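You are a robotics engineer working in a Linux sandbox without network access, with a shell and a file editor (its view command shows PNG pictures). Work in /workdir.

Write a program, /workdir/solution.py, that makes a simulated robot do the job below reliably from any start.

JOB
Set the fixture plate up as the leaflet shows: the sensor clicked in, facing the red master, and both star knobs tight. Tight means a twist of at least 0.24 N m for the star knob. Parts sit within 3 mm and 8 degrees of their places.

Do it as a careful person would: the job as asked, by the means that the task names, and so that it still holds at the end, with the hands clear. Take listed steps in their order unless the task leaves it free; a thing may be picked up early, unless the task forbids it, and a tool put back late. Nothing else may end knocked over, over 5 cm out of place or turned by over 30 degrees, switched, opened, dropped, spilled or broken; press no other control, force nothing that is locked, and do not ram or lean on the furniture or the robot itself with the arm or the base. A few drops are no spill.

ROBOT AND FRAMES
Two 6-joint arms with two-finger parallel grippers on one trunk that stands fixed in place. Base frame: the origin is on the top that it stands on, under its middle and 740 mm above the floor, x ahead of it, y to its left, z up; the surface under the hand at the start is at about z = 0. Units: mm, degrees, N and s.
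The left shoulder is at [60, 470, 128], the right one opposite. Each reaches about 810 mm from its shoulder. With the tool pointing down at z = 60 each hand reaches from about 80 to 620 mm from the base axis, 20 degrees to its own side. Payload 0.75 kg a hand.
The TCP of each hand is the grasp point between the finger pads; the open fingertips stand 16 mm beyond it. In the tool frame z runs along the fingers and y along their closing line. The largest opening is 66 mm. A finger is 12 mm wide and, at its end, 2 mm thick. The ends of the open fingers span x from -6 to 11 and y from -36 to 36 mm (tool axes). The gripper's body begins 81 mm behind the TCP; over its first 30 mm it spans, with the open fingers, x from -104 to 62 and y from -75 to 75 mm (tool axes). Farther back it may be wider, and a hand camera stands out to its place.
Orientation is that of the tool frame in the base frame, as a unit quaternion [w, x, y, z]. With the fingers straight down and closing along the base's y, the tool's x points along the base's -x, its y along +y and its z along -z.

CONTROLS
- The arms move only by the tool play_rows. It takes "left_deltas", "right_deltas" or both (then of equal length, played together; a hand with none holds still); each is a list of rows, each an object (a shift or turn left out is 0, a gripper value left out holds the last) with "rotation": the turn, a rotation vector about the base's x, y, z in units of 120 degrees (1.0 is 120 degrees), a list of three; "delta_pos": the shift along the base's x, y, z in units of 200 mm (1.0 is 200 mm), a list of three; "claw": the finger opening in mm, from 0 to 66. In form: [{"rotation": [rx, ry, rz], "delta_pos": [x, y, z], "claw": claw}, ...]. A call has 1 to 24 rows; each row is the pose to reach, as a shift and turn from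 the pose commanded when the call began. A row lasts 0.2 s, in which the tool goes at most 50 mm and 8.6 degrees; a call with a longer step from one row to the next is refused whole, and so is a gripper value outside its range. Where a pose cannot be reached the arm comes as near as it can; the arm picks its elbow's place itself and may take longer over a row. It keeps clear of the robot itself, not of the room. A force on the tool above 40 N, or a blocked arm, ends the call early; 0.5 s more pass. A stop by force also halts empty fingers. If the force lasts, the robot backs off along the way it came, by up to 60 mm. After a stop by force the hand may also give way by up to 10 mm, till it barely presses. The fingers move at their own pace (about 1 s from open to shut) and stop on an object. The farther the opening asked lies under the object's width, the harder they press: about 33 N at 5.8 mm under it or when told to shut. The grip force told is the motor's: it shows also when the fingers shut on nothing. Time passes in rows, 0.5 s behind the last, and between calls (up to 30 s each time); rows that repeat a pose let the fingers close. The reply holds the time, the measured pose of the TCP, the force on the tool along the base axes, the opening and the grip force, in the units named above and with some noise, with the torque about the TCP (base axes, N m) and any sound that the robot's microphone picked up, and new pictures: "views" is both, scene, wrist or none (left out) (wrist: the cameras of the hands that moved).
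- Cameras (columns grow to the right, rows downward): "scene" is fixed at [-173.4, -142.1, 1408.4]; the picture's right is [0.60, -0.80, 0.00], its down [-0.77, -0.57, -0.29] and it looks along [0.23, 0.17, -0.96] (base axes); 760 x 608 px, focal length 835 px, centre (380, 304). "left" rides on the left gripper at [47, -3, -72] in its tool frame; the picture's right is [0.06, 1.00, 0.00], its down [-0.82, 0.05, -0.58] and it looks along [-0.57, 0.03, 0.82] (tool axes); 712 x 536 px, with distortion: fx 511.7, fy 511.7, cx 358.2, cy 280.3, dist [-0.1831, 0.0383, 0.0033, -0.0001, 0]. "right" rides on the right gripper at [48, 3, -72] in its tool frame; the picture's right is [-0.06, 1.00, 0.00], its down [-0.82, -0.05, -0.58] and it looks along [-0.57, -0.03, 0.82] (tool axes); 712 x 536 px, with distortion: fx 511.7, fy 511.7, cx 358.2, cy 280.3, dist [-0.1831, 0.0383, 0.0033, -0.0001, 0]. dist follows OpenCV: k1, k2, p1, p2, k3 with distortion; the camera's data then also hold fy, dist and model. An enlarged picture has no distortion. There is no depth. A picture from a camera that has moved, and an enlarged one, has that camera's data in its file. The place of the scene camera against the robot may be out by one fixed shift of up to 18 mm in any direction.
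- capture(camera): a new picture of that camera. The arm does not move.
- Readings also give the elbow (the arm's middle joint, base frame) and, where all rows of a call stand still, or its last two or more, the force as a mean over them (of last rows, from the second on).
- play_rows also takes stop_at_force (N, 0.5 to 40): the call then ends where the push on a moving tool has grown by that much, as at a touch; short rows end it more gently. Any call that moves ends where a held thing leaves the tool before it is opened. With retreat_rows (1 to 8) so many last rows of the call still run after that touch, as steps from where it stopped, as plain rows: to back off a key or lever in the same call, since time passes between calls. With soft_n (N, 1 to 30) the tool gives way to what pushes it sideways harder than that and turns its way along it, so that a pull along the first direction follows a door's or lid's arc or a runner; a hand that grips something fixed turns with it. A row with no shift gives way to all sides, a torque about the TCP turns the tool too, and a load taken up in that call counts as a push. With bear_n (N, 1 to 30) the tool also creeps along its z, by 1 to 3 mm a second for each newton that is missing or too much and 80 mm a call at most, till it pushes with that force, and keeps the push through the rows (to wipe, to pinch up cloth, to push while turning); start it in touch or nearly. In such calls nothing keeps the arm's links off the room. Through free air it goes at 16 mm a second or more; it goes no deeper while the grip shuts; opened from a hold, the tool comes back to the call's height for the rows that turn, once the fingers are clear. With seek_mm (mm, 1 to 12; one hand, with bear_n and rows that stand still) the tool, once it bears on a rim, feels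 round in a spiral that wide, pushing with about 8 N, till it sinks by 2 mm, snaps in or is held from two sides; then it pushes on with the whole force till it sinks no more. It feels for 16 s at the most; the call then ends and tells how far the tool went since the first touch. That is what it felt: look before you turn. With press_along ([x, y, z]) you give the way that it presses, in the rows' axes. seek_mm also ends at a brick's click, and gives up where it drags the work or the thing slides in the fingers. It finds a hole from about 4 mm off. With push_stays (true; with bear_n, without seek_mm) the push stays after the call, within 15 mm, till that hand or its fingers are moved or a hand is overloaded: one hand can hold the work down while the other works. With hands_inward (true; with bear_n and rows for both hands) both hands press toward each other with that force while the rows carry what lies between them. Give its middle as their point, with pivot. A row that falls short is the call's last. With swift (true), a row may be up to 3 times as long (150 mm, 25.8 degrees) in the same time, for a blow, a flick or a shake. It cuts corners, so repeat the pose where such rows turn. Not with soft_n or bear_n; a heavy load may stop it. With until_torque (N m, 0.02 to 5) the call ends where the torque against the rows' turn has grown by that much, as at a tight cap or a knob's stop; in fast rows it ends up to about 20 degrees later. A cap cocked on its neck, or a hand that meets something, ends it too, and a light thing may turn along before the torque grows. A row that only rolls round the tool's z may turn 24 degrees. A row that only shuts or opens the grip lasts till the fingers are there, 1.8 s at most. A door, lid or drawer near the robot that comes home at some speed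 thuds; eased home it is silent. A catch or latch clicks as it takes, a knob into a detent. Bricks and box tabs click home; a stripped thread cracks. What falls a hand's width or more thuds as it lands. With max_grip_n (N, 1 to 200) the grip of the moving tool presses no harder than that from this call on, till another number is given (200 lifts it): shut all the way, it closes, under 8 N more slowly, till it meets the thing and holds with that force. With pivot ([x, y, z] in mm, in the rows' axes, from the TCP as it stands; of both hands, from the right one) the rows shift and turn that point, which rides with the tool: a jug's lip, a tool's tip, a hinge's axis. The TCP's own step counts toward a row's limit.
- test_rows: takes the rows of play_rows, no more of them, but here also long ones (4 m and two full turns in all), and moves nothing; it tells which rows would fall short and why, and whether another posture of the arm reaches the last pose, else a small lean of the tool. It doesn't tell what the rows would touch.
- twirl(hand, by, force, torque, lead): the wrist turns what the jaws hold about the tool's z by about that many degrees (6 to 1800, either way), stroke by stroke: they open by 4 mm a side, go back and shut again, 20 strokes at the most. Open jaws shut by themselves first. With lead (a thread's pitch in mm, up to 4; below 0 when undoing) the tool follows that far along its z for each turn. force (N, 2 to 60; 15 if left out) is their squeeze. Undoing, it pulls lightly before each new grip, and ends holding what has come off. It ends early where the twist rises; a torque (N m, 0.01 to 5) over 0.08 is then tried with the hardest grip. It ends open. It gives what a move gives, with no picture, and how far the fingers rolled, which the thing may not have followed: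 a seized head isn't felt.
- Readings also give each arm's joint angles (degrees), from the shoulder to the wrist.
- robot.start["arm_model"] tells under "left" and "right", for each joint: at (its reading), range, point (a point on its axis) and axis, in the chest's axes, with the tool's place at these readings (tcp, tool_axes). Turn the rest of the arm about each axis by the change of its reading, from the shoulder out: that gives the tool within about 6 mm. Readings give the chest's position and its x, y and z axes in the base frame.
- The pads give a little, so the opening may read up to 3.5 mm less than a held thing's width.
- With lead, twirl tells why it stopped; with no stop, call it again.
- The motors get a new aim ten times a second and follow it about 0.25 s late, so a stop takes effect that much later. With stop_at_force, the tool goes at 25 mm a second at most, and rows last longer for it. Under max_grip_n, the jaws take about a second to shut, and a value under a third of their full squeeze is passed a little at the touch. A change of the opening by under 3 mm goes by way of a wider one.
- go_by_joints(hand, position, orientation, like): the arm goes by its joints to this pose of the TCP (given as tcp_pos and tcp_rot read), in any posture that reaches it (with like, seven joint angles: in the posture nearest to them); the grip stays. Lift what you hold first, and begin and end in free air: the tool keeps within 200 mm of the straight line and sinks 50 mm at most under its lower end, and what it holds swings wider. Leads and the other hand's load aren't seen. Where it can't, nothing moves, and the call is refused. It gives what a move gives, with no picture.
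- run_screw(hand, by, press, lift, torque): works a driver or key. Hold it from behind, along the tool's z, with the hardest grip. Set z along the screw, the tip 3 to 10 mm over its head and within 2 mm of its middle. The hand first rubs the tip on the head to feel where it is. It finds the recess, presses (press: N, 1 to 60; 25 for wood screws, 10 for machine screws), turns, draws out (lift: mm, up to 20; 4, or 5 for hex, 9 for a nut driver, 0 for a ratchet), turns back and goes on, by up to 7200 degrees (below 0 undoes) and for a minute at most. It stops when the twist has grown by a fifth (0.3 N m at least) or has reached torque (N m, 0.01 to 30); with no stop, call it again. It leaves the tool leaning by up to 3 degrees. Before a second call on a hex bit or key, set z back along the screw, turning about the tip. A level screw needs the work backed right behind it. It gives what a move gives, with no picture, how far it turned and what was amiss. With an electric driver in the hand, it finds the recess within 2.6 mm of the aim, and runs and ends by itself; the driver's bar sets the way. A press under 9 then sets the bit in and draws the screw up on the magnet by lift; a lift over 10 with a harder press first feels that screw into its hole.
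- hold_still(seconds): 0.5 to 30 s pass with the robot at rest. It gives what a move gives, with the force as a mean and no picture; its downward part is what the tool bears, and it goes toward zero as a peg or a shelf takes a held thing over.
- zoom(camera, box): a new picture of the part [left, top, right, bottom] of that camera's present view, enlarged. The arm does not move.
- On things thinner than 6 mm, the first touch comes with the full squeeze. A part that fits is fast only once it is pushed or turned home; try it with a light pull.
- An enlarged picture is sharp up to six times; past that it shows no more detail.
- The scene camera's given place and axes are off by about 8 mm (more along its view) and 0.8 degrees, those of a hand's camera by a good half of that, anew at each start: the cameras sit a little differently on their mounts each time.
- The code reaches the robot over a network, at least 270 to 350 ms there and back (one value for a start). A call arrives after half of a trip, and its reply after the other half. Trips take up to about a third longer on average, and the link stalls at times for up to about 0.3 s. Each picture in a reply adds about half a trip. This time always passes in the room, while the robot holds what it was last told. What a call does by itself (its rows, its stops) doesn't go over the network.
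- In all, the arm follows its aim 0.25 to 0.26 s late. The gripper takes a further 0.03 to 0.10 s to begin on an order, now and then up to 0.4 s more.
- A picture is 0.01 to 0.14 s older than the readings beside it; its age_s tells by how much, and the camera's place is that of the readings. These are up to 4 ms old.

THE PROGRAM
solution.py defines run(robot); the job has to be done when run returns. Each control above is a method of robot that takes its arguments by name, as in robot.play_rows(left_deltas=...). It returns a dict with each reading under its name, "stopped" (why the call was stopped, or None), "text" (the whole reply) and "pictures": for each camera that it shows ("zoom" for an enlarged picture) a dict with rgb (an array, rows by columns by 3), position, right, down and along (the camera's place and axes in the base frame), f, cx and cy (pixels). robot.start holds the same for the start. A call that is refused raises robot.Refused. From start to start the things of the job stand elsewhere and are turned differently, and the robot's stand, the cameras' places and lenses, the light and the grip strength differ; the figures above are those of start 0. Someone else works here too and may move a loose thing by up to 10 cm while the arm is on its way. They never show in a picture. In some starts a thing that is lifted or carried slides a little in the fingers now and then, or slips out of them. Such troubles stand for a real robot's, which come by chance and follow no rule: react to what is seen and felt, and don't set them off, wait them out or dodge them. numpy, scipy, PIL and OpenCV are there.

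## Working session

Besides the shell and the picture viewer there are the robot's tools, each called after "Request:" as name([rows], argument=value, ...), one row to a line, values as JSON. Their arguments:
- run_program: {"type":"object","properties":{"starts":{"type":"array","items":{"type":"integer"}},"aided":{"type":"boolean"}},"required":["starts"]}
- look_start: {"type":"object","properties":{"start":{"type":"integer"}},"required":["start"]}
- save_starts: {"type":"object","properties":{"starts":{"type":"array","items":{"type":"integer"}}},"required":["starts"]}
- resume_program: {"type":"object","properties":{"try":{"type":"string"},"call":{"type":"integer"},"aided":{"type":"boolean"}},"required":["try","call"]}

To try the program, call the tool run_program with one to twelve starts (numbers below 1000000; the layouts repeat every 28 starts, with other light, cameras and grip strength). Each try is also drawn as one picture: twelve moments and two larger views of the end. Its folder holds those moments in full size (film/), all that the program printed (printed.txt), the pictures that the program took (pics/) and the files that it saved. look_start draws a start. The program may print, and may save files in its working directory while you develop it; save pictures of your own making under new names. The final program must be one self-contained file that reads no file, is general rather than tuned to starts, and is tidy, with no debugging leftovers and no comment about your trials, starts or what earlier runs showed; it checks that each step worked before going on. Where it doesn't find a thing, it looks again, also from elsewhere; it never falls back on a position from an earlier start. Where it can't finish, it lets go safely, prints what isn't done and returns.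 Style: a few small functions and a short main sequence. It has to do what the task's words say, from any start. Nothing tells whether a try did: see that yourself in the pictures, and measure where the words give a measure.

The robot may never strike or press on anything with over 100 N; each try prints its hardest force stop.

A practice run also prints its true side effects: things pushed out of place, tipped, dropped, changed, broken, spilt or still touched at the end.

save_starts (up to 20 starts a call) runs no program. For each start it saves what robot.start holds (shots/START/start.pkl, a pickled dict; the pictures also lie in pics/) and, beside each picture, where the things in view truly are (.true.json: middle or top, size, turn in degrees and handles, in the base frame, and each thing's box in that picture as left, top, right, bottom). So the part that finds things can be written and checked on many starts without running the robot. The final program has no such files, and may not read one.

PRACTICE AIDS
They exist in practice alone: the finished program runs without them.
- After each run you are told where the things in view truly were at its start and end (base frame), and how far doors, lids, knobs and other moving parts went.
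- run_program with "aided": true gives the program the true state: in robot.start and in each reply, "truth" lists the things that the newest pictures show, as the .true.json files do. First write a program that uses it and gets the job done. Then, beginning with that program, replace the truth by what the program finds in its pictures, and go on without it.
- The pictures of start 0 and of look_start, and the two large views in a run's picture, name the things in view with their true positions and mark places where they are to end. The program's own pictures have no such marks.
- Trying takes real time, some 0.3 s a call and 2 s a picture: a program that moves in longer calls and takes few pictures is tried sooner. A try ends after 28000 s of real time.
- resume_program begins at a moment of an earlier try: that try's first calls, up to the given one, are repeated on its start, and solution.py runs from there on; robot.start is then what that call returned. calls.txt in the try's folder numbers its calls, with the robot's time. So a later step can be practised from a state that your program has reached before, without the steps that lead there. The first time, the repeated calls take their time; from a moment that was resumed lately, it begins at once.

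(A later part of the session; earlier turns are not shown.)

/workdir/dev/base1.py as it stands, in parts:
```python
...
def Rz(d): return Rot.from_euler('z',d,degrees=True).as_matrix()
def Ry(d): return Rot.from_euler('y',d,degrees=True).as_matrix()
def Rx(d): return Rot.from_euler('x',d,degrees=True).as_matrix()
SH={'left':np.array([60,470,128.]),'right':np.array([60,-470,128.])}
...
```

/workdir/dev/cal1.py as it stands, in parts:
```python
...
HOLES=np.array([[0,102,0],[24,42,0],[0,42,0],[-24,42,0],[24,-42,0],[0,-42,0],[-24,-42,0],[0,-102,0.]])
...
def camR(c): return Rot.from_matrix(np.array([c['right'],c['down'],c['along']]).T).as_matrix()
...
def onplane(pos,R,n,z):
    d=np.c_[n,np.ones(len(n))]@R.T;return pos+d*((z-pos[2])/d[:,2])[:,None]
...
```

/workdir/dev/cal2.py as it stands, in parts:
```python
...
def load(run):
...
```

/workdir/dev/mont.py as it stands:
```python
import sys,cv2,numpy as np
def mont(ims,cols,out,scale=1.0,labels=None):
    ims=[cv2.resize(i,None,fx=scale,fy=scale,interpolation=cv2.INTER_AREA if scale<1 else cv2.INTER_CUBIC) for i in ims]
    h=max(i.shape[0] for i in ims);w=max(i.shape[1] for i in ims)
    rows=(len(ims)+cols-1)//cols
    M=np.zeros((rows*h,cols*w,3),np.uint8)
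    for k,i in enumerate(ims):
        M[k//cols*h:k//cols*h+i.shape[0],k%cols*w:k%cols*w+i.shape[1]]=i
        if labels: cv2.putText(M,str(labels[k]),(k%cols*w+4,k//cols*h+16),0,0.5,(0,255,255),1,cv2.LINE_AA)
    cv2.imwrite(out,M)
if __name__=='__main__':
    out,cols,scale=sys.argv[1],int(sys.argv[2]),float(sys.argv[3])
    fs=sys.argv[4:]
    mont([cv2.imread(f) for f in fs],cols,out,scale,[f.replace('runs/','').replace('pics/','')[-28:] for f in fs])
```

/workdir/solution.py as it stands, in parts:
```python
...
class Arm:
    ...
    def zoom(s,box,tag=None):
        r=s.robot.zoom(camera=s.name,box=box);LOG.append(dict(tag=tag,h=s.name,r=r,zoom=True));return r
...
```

```bash
mkdir -p /workdir/src; cd /workdir; cat > dev/cal4.py <<'EOF'
import sys;sys.path.insert(0,'dev')
from cal2 import *
def rz(a):
    c,s=np.cos(np.radians(a)),np.sin(np.radians(a));o=np.zeros_like(c)
    return np.stack([c,-s,o,s,c,o,o,o,o+1],-1).reshape(c.shape+(3,3))
def ry(a):
    c,s=np.cos(np.radians(a)),np.sin(np.radians(a));o=np.zeros_like(c)
    return np.stack([c,o,s,o,o+1,o,-s,o,c],-1).reshape(c.shape+(3,3))
def fkv(h,q):
    R2=rz(q[:,0])@ry(q[:,1]);R3=R2@ry(q[:,2]);R=R3@rz(q[:,3])@ry(q[:,4])@rz(q[:,5])
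    return SH[h]+R2@[59.55,0,300]+R3@[0,0,300.]+R@[0,0,199.8],R
for run in('007_start0','007_start11'):
  C,D,mount=load(run)
  obs={}
  for h in('left','right'):
    rows=[]
    for i,d in enumerate(D):
      if d['h']!=h:continue
      c=d['c'];x=d['x'];R=Rot.from_rotvec(x[3:6]).as_matrix()@camR(c);p=c['position']+x[:3]
      for k,b in d['M']:
        P=onplane(p,R,b,C[2])[:,:2];s=np.linalg.lstsq(np.c_[2*P,np.ones(len(P))],(P**2).sum(1),rcond=None)[0]
        v=R.T@(np.r_[s[:2],C[2]]-p);rows.append(np.r_[d['q'],d['g'],np.tanh((d['qc']-d['q'])/.3),k,v[:2]/v[2],i])
    obs[h]=np.array(rows)
  for name,use in(('off',[]),('comp',['comp']),('comp+dir+g',['comp','dir','g']),('intr',['intr']),('comp+intr',['comp','intr'])):
    pri1=np.r_[[3]*6,[4]*3,[.45]*3,np.array([1,1,2,5,5,5])*(1 if 'comp' in use else 1e-5),np.ones(6)*(1 if 'dir' in use else 1e-5),np.ones(6)*(1 if 'g' in use else 1e-5),np.array([.02,.01,.01,.02])*(1 if 'intr' in use else 1e-5)]
    pri=np.r_[30,30,10,2,np.tile(pri1,2)]
    def res(x):
        x=x*pri;H=HOLES@Rz(x[3]).T+C+x[:3];r=[]
        for j,h in enumerate(('left','right')):
            y=x[4+34*j:38+34*j];o=obs[h];g=o[:,6:12]
            p,R=fkv(h,o[:,:6]+y[:6]+y[12:18]*g+y[18:24]*o[:,12:18]+y[24:30]*np.tanh(g/.05)*[0,0,0,1,1,1])
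            p=p+R@(mount[h][0]+y[6:9]);R=R@Rot.from_rotvec(y[9:12],degrees=True).as_matrix()@mount[h][1]
            v=np.einsum('nji,nj->ni',R,H[o[:,18].astype(int)]-p);n=v[:,:2]/v[:,2:]
            n=n*(1+y[30]+y[33]*(n**2).sum(1)[:,None])+y[31:33]
            r.append(((n-o[:,19:21])*511/.4).ravel())
        return np.r_[np.concatenate(r),x/pri]
    r=least_squares(res,np.zeros(len(pri)),method='lm');x=r.x*pri
    sd=np.sqrt(np.diag(np.linalg.inv(r.jac.T@r.jac)))*pri
    print(run,name,'plate',C+x[:3],x[3].round(2),'sd',sd[:4],'rms px',(np.sqrt(np.mean(r.fun[:-len(pri)]**2))*.4).round(3))
    for j in(0,1):
        y=x[4+34*j:38+34*j];print('   ',y[:12],y[12:18] if 'comp' in use else '',y[18:30] if 'dir' in use else '',y[30:]*100 if 'intr' in use else '')
EOF
python3 dev/cal4.py | grep -v spread
```

```text
007_start0 off plate [308.93  -5.41  32.53] -1.01 sd [0.1  0.05 0.18 0.02] rms px 0.438
    [-2.    0.56 -0.47  2.69 -4.52 -1.68  1.32 -1.38  0.74 -0.75  0.09 -0.02]   
    [-0.84  0.14 -0.03 -0.66 -0.14 -2.84 -5.27 -4.28  2.86 -0.16  0.27 -0.02]   
007_start0 comp plate [309.32  -5.53  31.7 ] -1.0 sd [0.15 0.1  0.29 0.02] rms px 0.426
    [-1.97  0.61 -0.51  2.68 -4.52 -1.65  1.35 -1.31  2.   -0.73  0.07 -0.02] [ 0.   -0.01  0.    0.37  0.31  0.  ]  
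    [-0.89  0.33 -0.25 -0.66 -0.14 -2.87 -5.29 -4.26  2.62 -0.15  0.28 -0.02] [ 0.   -0.01  0.05 -0.1  -0.01  0.  ]  
007_start0 comp+dir+g plate [309.1   -5.23  31.69] -0.94 sd [0.17 0.12 0.3  0.02] rms px 0.373
    [-1.97  0.52  0.02  2.67 -4.5  -1.71  1.27 -1.36  2.1  -0.72  0.04 -0.02] [ 0.   -0.01 -0.13  0.06  0.34  0.  ] [ 0.03 -0.    0.02  0.07  0.05  0.05  0.    0.    0.    0.05  0.    0.  ] 
    [-0.86  0.43 -0.2  -0.65 -0.15 -2.9  -5.21 -4.28  2.58 -0.14  0.26 -0.02] [ 0.   -0.01  0.02 -0.03 -0.13  0.  ] [ 0.01  0.    0.01  0.01 -0.    0.    0.    0.    0.   -0.02  0.02  0.  ] 
007_start0 intr plate [308.91  -5.4   32.53] -1.01 sd [0.1  0.05 0.19 0.02] rms px 0.434
    [-2.    0.56 -0.46  2.69 -4.52 -1.7   0.94 -1.39  1.62 -0.78  0.09 -0.02]   [-0.42  0.04 -0.1  -0.27]
    [-0.84  0.15 -0.03 -0.66 -0.14 -2.82 -5.19 -4.29  2.63 -0.12  0.25 -0.02]   [ 0.13 -0.09  0.08 -0.05]
007_start0 comp+intr plate [309.29  -5.47  31.74] -1.0 sd [0.15 0.1  0.3  0.02] rms px 0.422
    [-1.97  0.62 -0.48  2.69 -4.51 -1.68  1.   -1.31  2.73 -0.78  0.06 -0.02] [ 0.   -0.01 -0.    0.35  0.27  0.  ]  [-0.37  0.08 -0.07 -0.39]
    [-0.88  0.34 -0.27 -0.66 -0.14 -2.85 -5.28 -4.27  2.53 -0.11  0.34 -0.02] [ 0.   -0.01  0.05 -0.12 -0.    0.  ]  [ 0.07 -0.1  -0.09  0.03]
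007_start11 off plate [250.08 100.53  32.22] -0.16 sd [0.1  0.06 0.2  0.02] rms px 0.553
    [-1.98  0.22 -0.02  4.73 -1.18 -4.8   4.48 -0.1  -7.69  0.13  0.6  -0.11]   
    [ 0.78 -0.1   0.47 -1.61 -1.69  0.2  -5.19  5.17  1.18  0.17  0.34 -0.05]   
007_start11 comp plate [252.83  99.91  27.9 ] -0.13 sd [0.16 0.12 0.41 0.02] rms px 0.418
    [-1.65  1.21 -0.63  4.67 -1.29 -4.61  4.85 -0.28 -5.42  0.04  0.48 -0.1 ] [ 0.   -0.08  0.09  0.13  0.51  0.  ]  
    [ 0.55  0.6   0.81 -1.66 -1.77  0.03 -4.81  5.13  2.58  0.2   0.26 -0.06] [ 0.   -0.04 -0.14  0.34  0.71  0.  ]  
007_start11 comp+dir+g plate [253.26  99.81  27.49] -0.1 sd [0.18 0.13 0.43 0.02] rms px 0.379
    [-1.62  1.26 -0.45  4.69 -1.28 -4.61  4.91 -0.03 -4.97  0.11  0.46 -0.11] [ 0.   -0.09  0.02  0.16  0.94  0.  ] [-0.01 -0.01  0.   -0.02  0.03  0.04  0.    0.    0.    0.01 -0.02  0.  ] 
    [ 0.51  0.58  1.06 -1.66 -1.83 -0.04 -4.62  5.05  2.87  0.2   0.27 -0.06] [ 0.   -0.04 -0.2   0.46  1.09  0.  ] [ 0.01  0.01  0.01 -0.03 -0.01  0.04  0.    0.    0.   -0.01 -0.04  0.  ] 
007_start11 intr plate [250.14 100.51  32.5 ] -0.16 sd [0.1  0.06 0.21 0.02] rms px 0.545
    [-1.97  0.18 -0.03  4.73 -1.16 -4.74  4.69 -0.28 -7.98  0.22  0.54 -0.11]   [ 0.23 -0.26  0.09 -0.13]
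    [ 0.77 -0.14  0.47 -1.61 -1.69  0.24 -5.01  5.17  0.71  0.29  0.34 -0.05]   [ 0.29 -0.24  0.09 -0.08]
007_start11 comp+intr plate [252.97  99.88  27.75] -0.12 sd [0.16 0.12 0.43 0.02] rms px 0.404
    [-1.63  1.21 -0.76  4.66 -1.29 -4.59  5.43 -0.4  -6.04  0.06  0.53 -0.1 ] [ 0.   -0.09  0.12  0.21  0.56  0.  ]  [ 0.62 -0.07 -0.05 -0.2 ]
    [ 0.53  0.63  0.82 -1.65 -1.78  0.06 -4.99  5.15  2.95  0.3   0.58 -0.06] [ 0.   -0.04 -0.14  0.33  0.76  0.  ]  [-0.01 -0.19 -0.59  0.  ]
```

```bash
cd /workdir; cat > dev/cal5.py <<'EOF'
import sys;sys.path.insert(0,'dev')
exec(open('dev/cal4.py').read().split("  for name,use in")[0].replace("for run in('007_start0','007_start11'):","def getobs(run):")+"  return C,mount,obs\n")
G={'off':[3]*6,'mp':[4]*3,'mr':[.45]*3,'comp':[0,.2,.3,1,1,0],'base':[3,3,3],'tilt':[.5,.5],'len':[2,2,2,2],'gain':[.01]*6,'skew':[.3]*4,'sin':[.5]*12,'g':[0,0,0,.5,.5,0]}
def fit(run,use,z=None):
    C,mount,obs=DATA[run]
    keys=['off','mp','mr']+use;pri1=np.concatenate([G[k] for k in keys])+1e-9;n1=len(pri1)
    pri=np.r_[30,30,10 if z is None else 1e-6,2,pri1,pri1];C=C.copy()
    if z:C[2]=z
    def unpack(y):
        d={k:np.zeros(len(v)) for k,v in G.items()};i=0
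        for k in keys:d[k]=y[i:i+len(G[k])];i+=len(G[k])
        return d
    def res(x):
        x=x*pri;H=HOLES@Rz(x[3]).T+C+x[:3];r=[]
        for j,h in enumerate(('left','right')):
            d=unpack(x[4+n1*j:4+n1*(j+1)]);o=obs[h];g=o[:,6:12];q=o[:,:6]
            q=q+d['off']+d['comp']*g+d['gain']*q+d['sin'][:6]*np.sin(np.radians(q))+d['sin'][6:]*np.cos(np.radians(q))+d['g']*np.tanh(g/.05)
            R2=Rx(d['tilt'][0])@Ry(d['tilt'][1])@rz(q[:,0])@Rx(d['skew'][0])@ry(q[:,1]);R3=R2@Rx(d['skew'][1])@ry(q[:,2]);R=R3@rz(q[:,3])@Rx(d['skew'][2])@ry(q[:,4])@Rx(d['skew'][3])@rz(q[:,5])
            l=d['len'];p=SH[h]+d['base']+R2@[59.55,l[2],300+l[0]]+R3@[l[3],0,300.+l[1]]+R@[0,0,199.8]
            p=p+R@(mount[h][0]+d['mp']);R=R@Rot.from_rotvec(d['mr'],degrees=True).as_matrix()@mount[h][1]
            v=np.einsum('nji,nj->ni',R,H[o[:,18].astype(int)]-p);n=v[:,:2]/v[:,2:]
            r.append(((n-o[:,19:21])*511/.4).ravel())
        return np.r_[np.concatenate(r),x/pri]
    r=least_squares(res,np.zeros(len(pri)),method='lm');x=r.x*pri
    print(run,use,'plate',C+x[:3],x[3].round(2),'cost',round(r.cost),'rms px',(np.sqrt(np.mean(r.fun[:-len(pri)]**2))*.4).round(3),*[ '| '+' '.join(str(unpack(x[4+n1*j:4+n1*(j+1)])[k]) for k in use) for j in(0,1)])
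DATA={r:getobs(r) for r in('007_start0','007_start11')}
for run in DATA:
    for use in([],['comp'],['base'],['tilt'],['len'],['gain'],['skew'],['g'],['comp','base'],['comp','len'],['comp','tilt']):fit(run,use)
EOF
python3 dev/cal5.py | grep -v spread
```

```text
007_start0 [] plate [308.93  -5.41  32.53] -1.01 cost 635 rms px 0.438 |  | 
007_start0 ['comp'] plate [309.32  -5.53  31.71] -1.0 cost 600 rms px 0.426 | [ 0.   -0.01  0.    0.37  0.31  0.  ] | [ 0.   -0.01  0.05 -0.1  -0.01  0.  ]
007_start0 ['base'] plate [308.78  -5.08  32.11] -0.97 cost 621 rms px 0.433 | [-0.35  0.29 -1.27] | [0.41 0.01 0.63]
007_start0 ['tilt'] plate [308.91  -5.17  32.85] -0.98 cost 604 rms px 0.427 | [0.44 0.2 ] | [-0.15 -0.3 ]
007_start0 ['len'] plate [308.6   -5.44  32.39] -1.03 cost 600 rms px 0.426 | [-0.63  0.28  0.17  0.49] | [-0.08 -0.1   0.66 -0.05]
007_start0 ['gain'] plate [308.84  -5.36  32.27] -0.99 cost 590 rms px 0.422 | [-0. -0. -0. -0. -0. -0.] | [ 0. -0. -0.  0. -0.  0.]
007_start0 ['skew'] plate [308.83  -5.37  32.52] -1.03 cost 469 rms px 0.376 | [ 0.11  0.01  0.17 -0.05] | [-0.07  0.05  0.06  0.03]
007_start0 ['g'] plate [309.08  -5.33  31.95] -0.98 cost 588 rms px 0.422 | [0.   0.   0.   0.05 0.02 0.  ] | [ 0.    0.    0.   -0.01  0.01  0.  ]
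007_start0 ['comp', 'base'] plate [309.06  -5.14  31.04] -0.96 cost 588 rms px 0.421 | [ 0.   -0.02 -0.01  0.41  0.41  0.  ] [-0.35  0.63 -0.3 ] | [ 0.   -0.01  0.04 -0.06  0.08  0.  ] [ 0.41 -0.33 -0.24]
007_start0 ['comp', 'len'] plate [308.65  -4.83  30.96] -0.99 cost 566 rms px 0.413 | [ 0.   -0.02 -0.04  0.63  0.56  0.  ] [-0.56 -0.68  0.2  -0.25] | [ 0.   -0.01 -0.02  0.17  0.36  0.  ] [ 0.15 -0.26  0.84 -0.05]
007_start0 ['comp', 'tilt'] plate [309.34  -5.61  32.3 ] -1.0 cost 581 rms px 0.419 | [ 0.   -0.01 -0.01  0.29  0.31  0.  ] [ 0.19 -0.03] | [ 0.   -0.    0.03 -0.24 -0.04  0.  ] [-0.56  0.02]
007_start11 [] plate [250.08 100.53  32.22] -0.16 cost 843 rms px 0.553 |  | 
007_start11 ['comp'] plate [252.83  99.91  27.95] -0.13 cost 485 rms px 0.418 | [ 0.   -0.08  0.08  0.12  0.5   0.  ] | [ 0.   -0.04 -0.13  0.33  0.7   0.  ]
007_start11 ['base'] plate [253.5  100.59  31.9 ] 0.08 cost 241 rms px 0.291 | [-0.05 -2.85 -1.45] | [0.11 3.05 0.83]
007_start11 ['tilt'] plate [251.06 100.28  33.72] -0.11 cost 693 rms px 0.498 | [-0.75 -0.27] | [ 1.16 -0.53]
007_start11 ['len'] plate [253.56 101.1   31.68] 0.03 cost 353 rms px 0.354 | [ 0.98  2.04 -1.16  0.27] | [1.07 2.05 0.89 0.03]
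007_start11 ['gain'] plate [254.55  98.14  31.11] -0.14 cost 311 rms px 0.332 | [-0.01 -0.01  0.    0.01  0.   -0.  ] | [-0. -0.  0.  0.  0. -0.]
007_start11 ['skew'] plate [249.63 100.57  32.24] -0.07 cost 723 rms px 0.511 | [ 0.07 -0.21 -0.2  -0.1 ] | [-0.24  0.01 -0.01 -0.04]
007_start11 ['g'] plate [250.61 100.32  31.94] -0.18 cost 762 rms px 0.525 | [ 0.    0.    0.   -0.01  0.04  0.  ] | [ 0.    0.    0.   -0.03  0.04  0.  ]
007_start11 ['comp', 'base'] plate [253.53 100.57  32.  ] 0.08 cost 227 rms px 0.282 | [ 0.   -0.01  0.04 -0.13 -0.26  0.  ] [-0.05 -2.82 -1.58] | [ 0.   -0.01 -0.03 -0.04 -0.09  0.  ] [0.11 3.02 0.95]
007_start11 ['comp', 'len'] plate [253.64 100.98  29.44] 0.05 cost 277 rms px 0.313 | [ 0.   -0.02  0.04  0.62  0.84  0.  ] [ 0.6   1.41 -1.95 -0.47] | [ 0.   -0.02 -0.05 -0.04  0.25  0.  ] [1.15 1.54 1.   0.21]
007_start11 ['comp', 'tilt'] plate [253.52 100.03  29.12] -0.09 cost 399 rms px 0.375 | [ 0.   -0.08  0.05  0.39  0.53  0.  ] [-0.57 -0.38] | [ 0.   -0.04 -0.15  0.81  0.79  0.  ] [ 1.39 -0.66]
```

```bash
cd /workdir; cat > src/a_core.py <<'EOF'
"""Sets up the housing fixture plate as its leaflet shows.

Lengths are in mm and angles in degrees. A pose is a 4 x 4 matrix in the base frame.
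"""
import itertools
from dataclasses import dataclass, field

import cv2
import numpy as np
from scipy.ndimage import gaussian_filter1d, map_coordinates
from scipy.optimize import least_squares
from scipy.spatial import ConvexHull
from scipy.spatial.transform import Rotation

UP = np.array([0.0, 0.0, 1.0])
HANDS = ("left", "right")


class Trouble(Exception):
    """A step did not work; the message says what was seen or felt."""


# ---------------------------------------------------------------- poses

def shift(x=0.0, y=0.0, z=0.0):
    x, y, z = np.broadcast_arrays(x, y, z)
    out = np.tile(np.eye(4), x.shape + (1, 1))
    out[..., :3, 3] = np.stack([x, y, z], -1)
    return out


def turn(axis, degrees):
    i, j = {"x": (1, 2), "y": (2, 0), "z": (0, 1)}[axis]
    angle = np.radians(degrees)
    out = np.tile(np.eye(4), np.shape(angle) + (1, 1))
    out[..., i, i] = out[..., j, j] = np.cos(angle)
    out[..., j, i], out[..., i, j] = np.sin(angle), -np.sin(angle)
    return out


def pose(position, rotation_vector=(0, 0, 0)):
    out = shift(*position)
    out[:3, :3] = Rotation.from_rotvec(rotation_vector, degrees=True).as_matrix()
    return out


def inverse(frame):
    return np.linalg.inv(frame)


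def apply(frame, points):
    return points @ np.swapaxes(frame[..., :3, :3], -1, -2) + (
        frame[..., None, :3, 3] if frame.ndim > 2 else frame[:3, 3])


def norm(vectors):
    return np.linalg.norm(vectors, axis=-1)


def unit(vectors):
    return vectors / (norm(vectors)[..., None] + 1e-12)


def difference(goal, frame):
    """The shift and the turn, in base axes, that take frame to goal."""
    spin = Rotation.from_matrix(goal[:3, :3] @ frame[:3, :3].T).as_rotvec(degrees=True)
    return goal[:3, 3] - frame[:3, 3], spin


def moved(frame, by=(0, 0, 0), spin=(0, 0, 0)):
    """The frame shifted and turned about its own origin, in base axes."""
    out = pose(frame[:3, 3] + by, spin)
    out[:3, :3] = out[:3, :3] @ frame[:3, :3]
    return out


def raised(frame, height):
    return shift(z=height) @ frame


def wrap(angle, period=360.0):
    return (angle + period / 2) % period - period / 2


def heading(frame):
    return np.degrees(np.arctan2(frame[..., 1, 0], frame[..., 0, 0]))


def lean(frame):
    """The angle between the frame's z and the vertical."""
    return np.degrees(np.arccos(np.clip(frame[..., 2, 2], -1, 1)))


TOOL_DOWN = turn("y", 180)
EOF
cat > src/b_kin.py <<'EOF'


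# ---------------------------------------------------------------- kinematics

UPPER_ARM, FOREARM, WRIST_TO_TCP = np.array([59.55, 300.0]), 300.0, 199.8
JOINT_LOW = np.array([-170, -100, 17, -165, 12, -170])
JOINT_HIGH = np.array([170, 67, 174, 165, 122, 170])
# Spread of an arm's errors: joint zeros, camera shift, camera turn, foot shift, links, skew of axes.
ERROR_SPREAD = np.r_[1.5, 1, 1, 3, 3, 3, [4] * 3, [0.45] * 3, [2] * 3, [0.7] * 2, [0.1] * 4]
NO_ERRORS = np.zeros(len(ERROR_SPREAD))


def chain(shoulder, joints, errors=NO_ERRORS):
    """The frames of the elbow, the wrist and the tool at these joint angles."""
    q = np.moveaxis(joints + errors[:6], -1, 0)
    foot, links, skew = errors[12:15], errors[15:17], errors[17:21]
    elbow = (shift(*(shoulder + foot)) @ turn("z", q[0]) @ turn("x", skew[0]) @ turn("y", q[1])
             @ shift(UPPER_ARM[0], 0, UPPER_ARM[1] + links[0]))
    wrist = elbow @ turn("x", skew[1]) @ turn("y", q[2]) @ shift(z=FOREARM + links[1])
    tool = (wrist @ turn("z", q[3]) @ turn("x", skew[2]) @ turn("y", q[4]) @ turn("x", skew[3])
            @ turn("z", q[5]) @ shift(z=WRIST_TO_TCP))
    return elbow, wrist, tool


def solve_joints(shoulder, tool):
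    """The joint angles, elbow up, of an arm without errors. Too far a pose gives a straight arm."""
    wrist = tool[..., :3, 3] - WRIST_TO_TCP * tool[..., :3, 2] - shoulder
    out, upper = norm(wrist[..., :2]), norm(UPPER_ARM)
    crank = np.arctan2(*UPPER_ARM)
    bend = np.arccos(np.clip((norm(wrist) ** 2 - upper ** 2 - FOREARM ** 2) / (2 * upper * FOREARM), -1, 1))
    rise = np.arctan2(out, wrist[..., 2]) - np.arctan2(FOREARM * np.sin(bend), upper + FOREARM * np.cos(bend))
    q1, q2, q3 = np.degrees([np.arctan2(wrist[..., 1], wrist[..., 0]), rise - crank, bend + crank])
    rest = turn("y", -q2 - q3) @ turn("z", -q1) @ tool
    q4, q5, q6 = np.degrees([np.arctan2(rest[..., 1, 2], rest[..., 0, 2]),
                             np.arccos(np.clip(rest[..., 2, 2], -1, 1)),
                             np.arctan2(rest[..., 2, 1], -rest[..., 2, 0])])
    return np.stack([q1, q2, q3, q4, q5, q6], -1)


def joint_room(joints):
    """How many degrees the nearest joint is from its limit."""
    return np.minimum(joints - JOINT_LOW, JOINT_HIGH - joints).min(-1)


def read_pose(reply, hand):
    w, x, y, z = reply[hand + "_tcp_rot"]
    return pose(reply[hand + "_tcp_pos"], Rotation.from_quat([x, y, z, w]).as_rotvec(degrees=True))


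def camera_pose(picture):
    axes = Rotation.from_matrix(np.array([picture["right"], picture["down"], picture["along"]]).T)
    return pose(picture["position"], axes.as_rotvec(degrees=True))
EOF
cat > dev/photo.py <<'EOF'
import pickle
LOG=[]
HOLES=np.array([[0,102,0],[24,42,0],[0,42,0],[-24,42,0],[24,-42,0],[0,-42,0],[-24,-42,0],[0,-102,0.]])
class A0:
    def __init__(s,robot,h,err):
        s.robot,s.h=robot,h;s.sh=np.array([60,470 if h=='left' else -470,128.]);s.err=np.r_[err,np.zeros(9)]
        s.aim=read_pose(robot.start,h);s.aim[:3,:3]=TOOL_DOWN[:3,:3];s.now=read_pose(robot.start,h);s.mount=inverse(s.now)@camera_pose(robot.start['pictures'][h])@pose([0,0,0])
    def q(s,T):
        G=T
        for i in range(4):
            q=solve_joints(s.sh,G);G=T@inverse(chain(s.sh,q,s.err)[2])@G
        return q
    def true(s): return chain(s.sh,solve_joints(s.sh,s.now),s.err)[2]
    def go(s,T,claw=None,hold=0,tag=None,**kw):
        q0,q1=solve_joints(s.sh,s.aim),s.q(T)
        if joint_room(q1)<0: print('unreach',tag,q1.round());return
        for n in range(1,200):
            P=chain(s.sh,np.linspace(q0,q1,n+1))[2]
            D=[difference(a,b) for a,b in zip(P,P[1:])]
            if all(norm(a)<48 and norm(b)<8.4 for a,b in D):break
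        P=list(P[1:])+[P[-1]]*hold
        while P:
            part,P=P[:20],P[20:]
            rows=[dict(delta_pos=list(a/200),rotation=list(b/120),**({} if claw is None else {'claw':claw})) for a,b in (difference(x,s.aim) for x in part)]
            r=s.robot.play_rows(**{s.h+'_deltas':rows},**({} if P else kw));s.aim=part[-1];s.now=read_pose(r,s.h)
        if r['stopped']:print(tag,r['stopped'])
        LOG.append(dict(tag=tag,h=s.h,r=r));return r
    def viewpose(s,T,yaw,dist,tilt=0,roll=0,up=.22):
        R=turn('z',yaw)@turn('y',tilt)@turn('x',roll)@TOOL_DOWN
        al=unit(np.array([-.574,0,.818])+np.array([.82,0,.58])*up)
        return shift(*T)@R@shift(*-(np.array([47,0,-72.])+al*dist))
    def view(s,T,yaw,dist,tilt=0,roll=0,tag=None,zoom=0,up=.22):
        r=s.go(s.viewpose(T,yaw,dist,tilt,roll,up),hold=1,views='none' if zoom else 'wrist',tag=tag)
        if r and zoom:
            C=s.true()@pose(s.err[6:9],s.err[9:12])@s.mount;v=apply(inverse(C),np.array(T,float));u=v[:2]/v[2]*511+[358,280];k=zoom*511/v[2]
            z=s.robot.zoom(camera=s.h,box=[int(max(0,u[0]-k*1.33)),int(max(0,u[1]-k)),int(min(712,u[0]+k*1.33)),int(min(536,u[1]+k))])
            r['pictures']={s.h:z['pictures']['zoom']}
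EOF
cat src/a_core.py src/b_kin.py dev/photo.py > solution.py; cat >> solution.py <<'EOF'
def run(robot):
    L=A0(robot,'left',[-2.,0.56,-0.47,2.69,-4.52,-1.68,1.32,-1.38,0.74,-0.75,0.09,-0.02]);R=A0(robot,'right',[-0.84,0.14,-0.03,-0.66,-0.14,-2.84,-5.27,-4.28,2.86,-0.16,0.27,-0.02])
    R.go(shift(300,-400,200)@TOOL_DOWN)
    for name,T,z in(('pin',[300,328,12],20),('post',[144,332,27],36),('orange',[365,232,12],30),('blue',[403,315,12],30),('holder',[219,493,14],34),('sensor',[252,429,21],30)):
        for yaw,tilt in((-150,20),(-90,-12),(-30,20),(30,-12),(90,20),(130,-12)):
            L.view(T,yaw,175+T[2]*.5,tilt,tag=name,zoom=z)
    L.go(shift(300,400,150)@TOOL_DOWN)
    for name,T,z in(('master',[224,-361,20],72),('strap',[197,-159,6],42),('knob',[267,-183,13],26),('stud',[308,-77,60],40),('dowel',[283,-60,36],25)):
        for yaw,tilt in((-90,20),(-30,-12),(30,20),(90,-12),(150,20),(200,-12)):
            R.view(T,yaw,(215 if name in('master','dowel') else 190),tilt,tag=name,zoom=z)
    R.go(shift(300,-400,150)@TOOL_DOWN)
    for w in(66,50,30,16,0):
        R.go(shift(300,-100,150)@turn('z',90)@TOOL_DOWN,claw=w,hold=6,views='wrist',tag='fing')
    R.go(shift(300,-400,150)@TOOL_DOWN,claw=66)
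    pickle.dump(LOG,open('log.pkl','wb'))
EOF
```

```text
(no output)
```

Request:
run_program(starts=[0])

```text
start 0: the program ran to its end; ended at 305 s after 149 calls; force stops 0; side effects: none; picture: runs/010_start0/film.png
truly, at the start (base frame, mm): rest pin middle [171.0, 34.0, 12.0], turned 150.0 degrees; rest pin middle [300.0, 328.0, 12.0], turned -37.0 degrees; rest pin middle [421.0, 122.0, 12.0], turned 123.0 degrees; heel post middle [144.0, 332.0, 27.0], turned -8.0 degrees; heel post middle [217.0, 62.0, 27.0], turned 45.0 degrees; orange corner locator middle [365.0, 232.0, 12.0], turned -130.0 degrees; blue corner locator middle [437.0, -42.0, 12.0], turned -150.0 degrees; blue corner locator middle [403.0, 315.0, 12.0], turned 99.0 degrees; blue corner locator middle [470.0, 85.0, 12.0], turned -4.0 degrees; sensor holder middle [219.0, 493.0, 14.0], turned 94.0 degrees; setting master middle [224.0, -361.0, 26.0], turned 18.0 degrees; clamp strap middle [197.0, -159.0, 6.0], turned -86.0 degrees; clamp strap middle [92.0, -111.0, 6.0], turned -46.0 degrees; part sensor middle [252.0, 429.0, 21.0], turned -165.0 degrees; star knob middle [267.0, -183.0, 13.0], turned 6.0 degrees; star knob middle [480.0, -255.0, 13.0], turned 180.0 degrees
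truly, at the end (base frame, mm): rest pin middle [171.0, 34.0, 12.0], turned 150.0 degrees; rest pin middle [300.0, 328.0, 12.0], turned -37.0 degrees; rest pin middle [421.0, 122.0, 12.0], turned 123.0 degrees; heel post middle [144.0, 332.0, 27.0], turned -8.0 degrees; heel post middle [217.0, 62.0, 27.0], turned 45.0 degrees; orange corner locator middle [365.0, 232.0, 12.0], turned -130.0 degrees; blue corner locator middle [437.0, -42.0, 12.0], turned -150.0 degrees; blue corner locator middle [403.0, 315.0, 12.0], turned 99.0 degrees; blue corner locator middle [470.0, 85.0, 12.0], turned -4.0 degrees; sensor holder middle [219.0, 493.0, 14.0], turned 94.0 degrees; setting master middle [224.0, -361.0, 26.0], turned 18.0 degrees; clamp strap middle [197.0, -159.0, 6.0], turned -86.0 degrees; clamp strap middle [92.0, -111.0, 6.0], turned -46.0 degrees; part sensor middle [252.0, 429.0, 21.0], turned -165.0 degrees; star knob middle [267.0, -183.0, 13.0], turned 6.0 degrees; star knob middle [480.0, -255.0, 13.0], turned 180.0 degrees
unreach post [-54. -17. 130.  -4.  84. 176.]
```

```bash
cd /workdir; cat > dev/show.py <<'EOF'
import sys,pickle;sys.path.insert(0,'dev')
from mont import *
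L=pickle.load(open(sys.argv[1],'rb'));tags=sys.argv[2].split(',');g=float(sys.argv[3]);sc=float(sys.argv[4]);cols=int(sys.argv[5])
ims=[];lab=[]
for i,e in enumerate(L):
    if e['tag'] in tags:
        im=e['r']['pictures'][e['h']]['rgb'][::-1,::-1,::-1];ims.append((255*(im/255.)**g).astype('u1'));lab.append(f"{i} {e['tag']}")
mont(ims,cols,'tmp/a.png',sc,lab)
EOF
python3 dev/show.py runs/010_start0/log.pkl pin,post .8 .66 4; cp tmp/a.png tmp/b.png;python3 dev/show.py runs/010_start0/log.pkl orange,blue .7 .66 4
```

```text
(no output)
```

View /workdir/tmp/b.png

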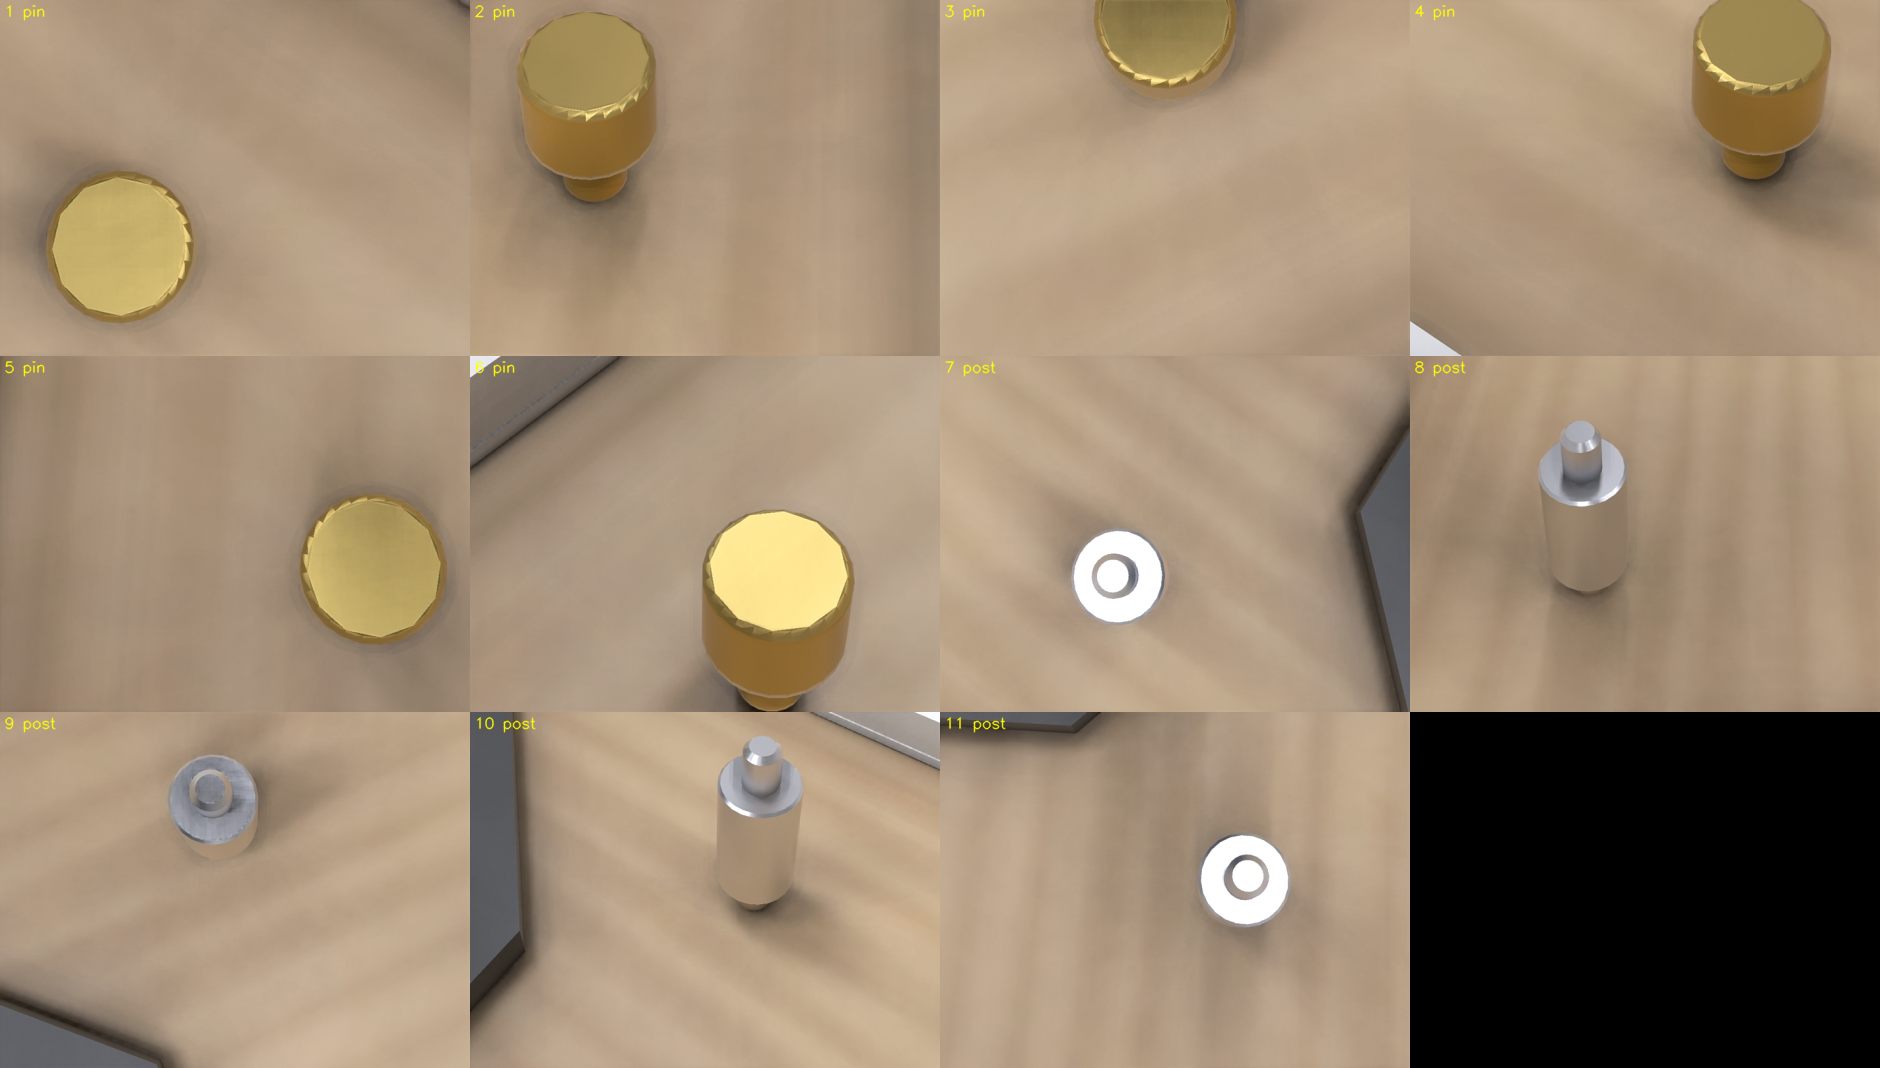

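View /workdir/tmp/a.png

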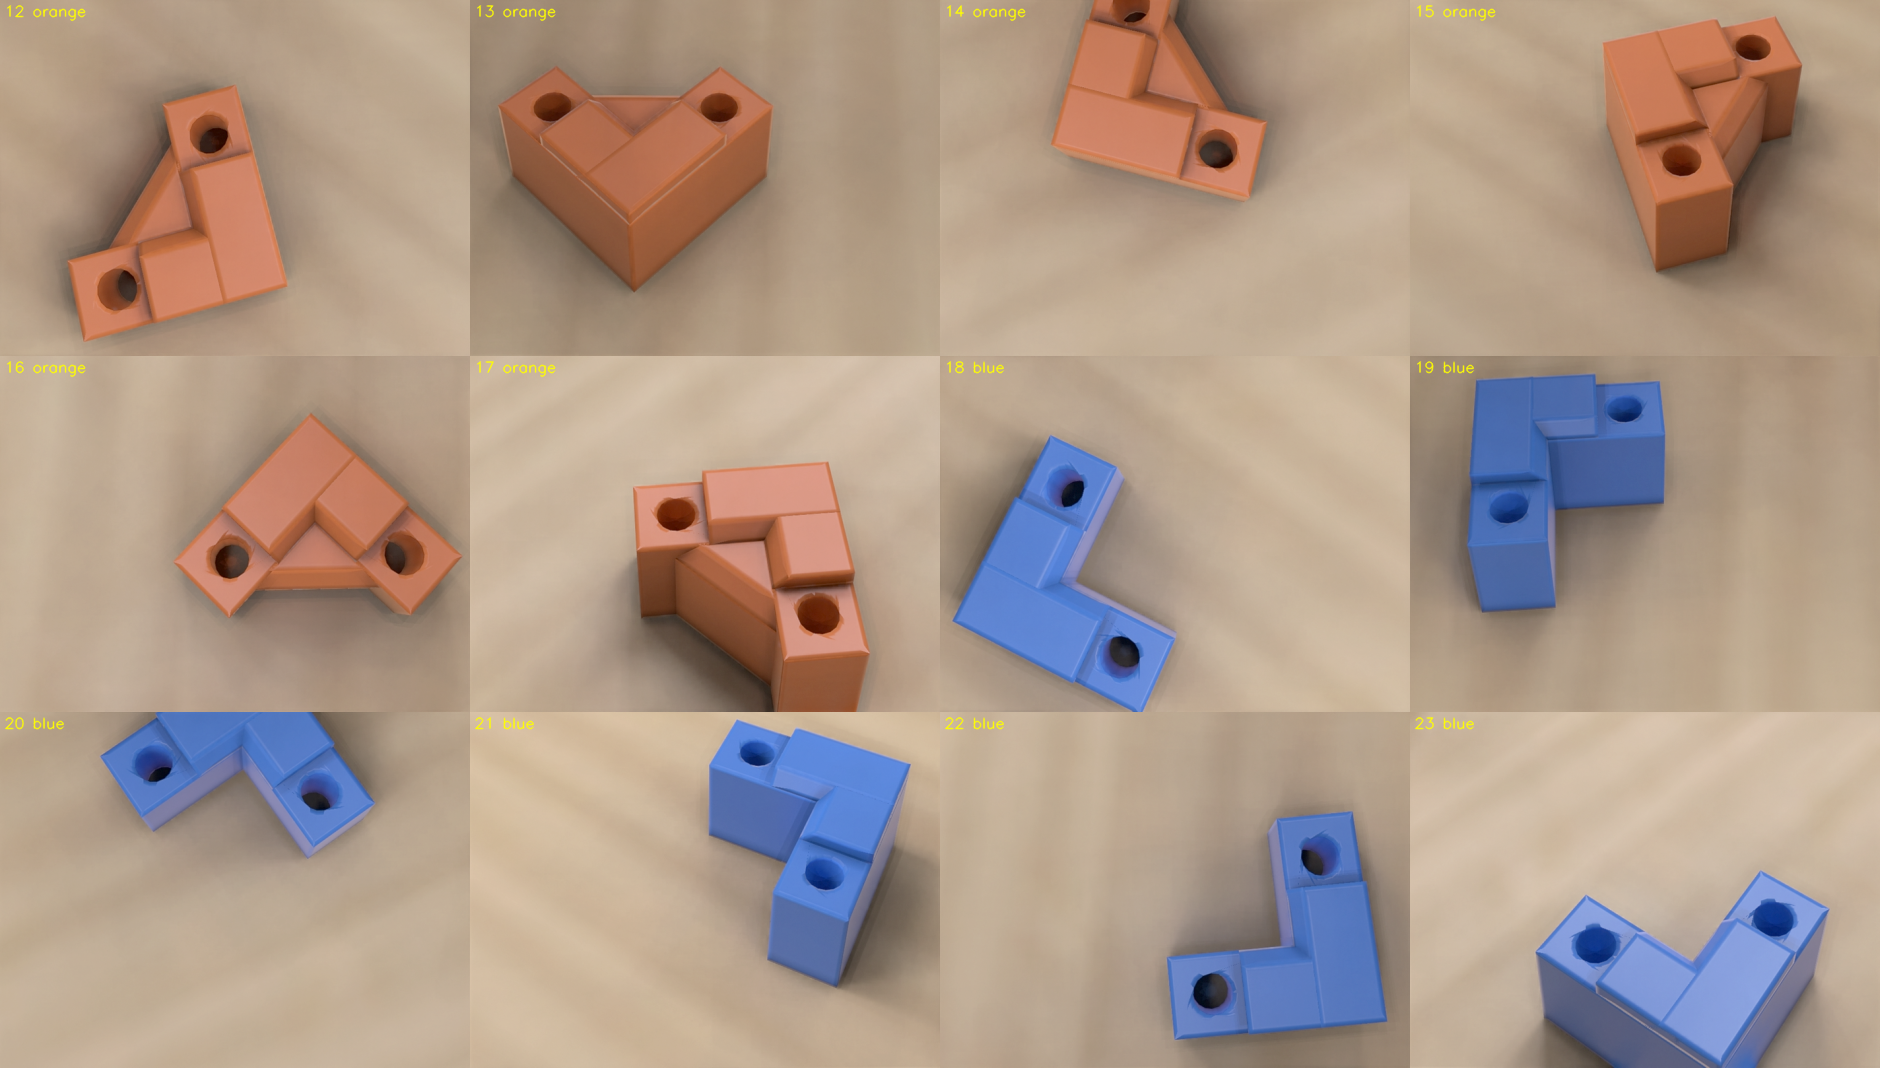

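```bash
cd /workdir; python3 dev/show.py runs/010_start0/log.pkl holder,sensor .55 .66 4; cp tmp/a.png tmp/b.png;python3 dev/show.py runs/010_start0/log.pkl master,strap,knob .6 .55 5; cp tmp/a.png tmp/c.png; python3 dev/show.py runs/010_start0/log.pkl stud,dowel,fing .7 .55 5
```

```text
(no output)
```

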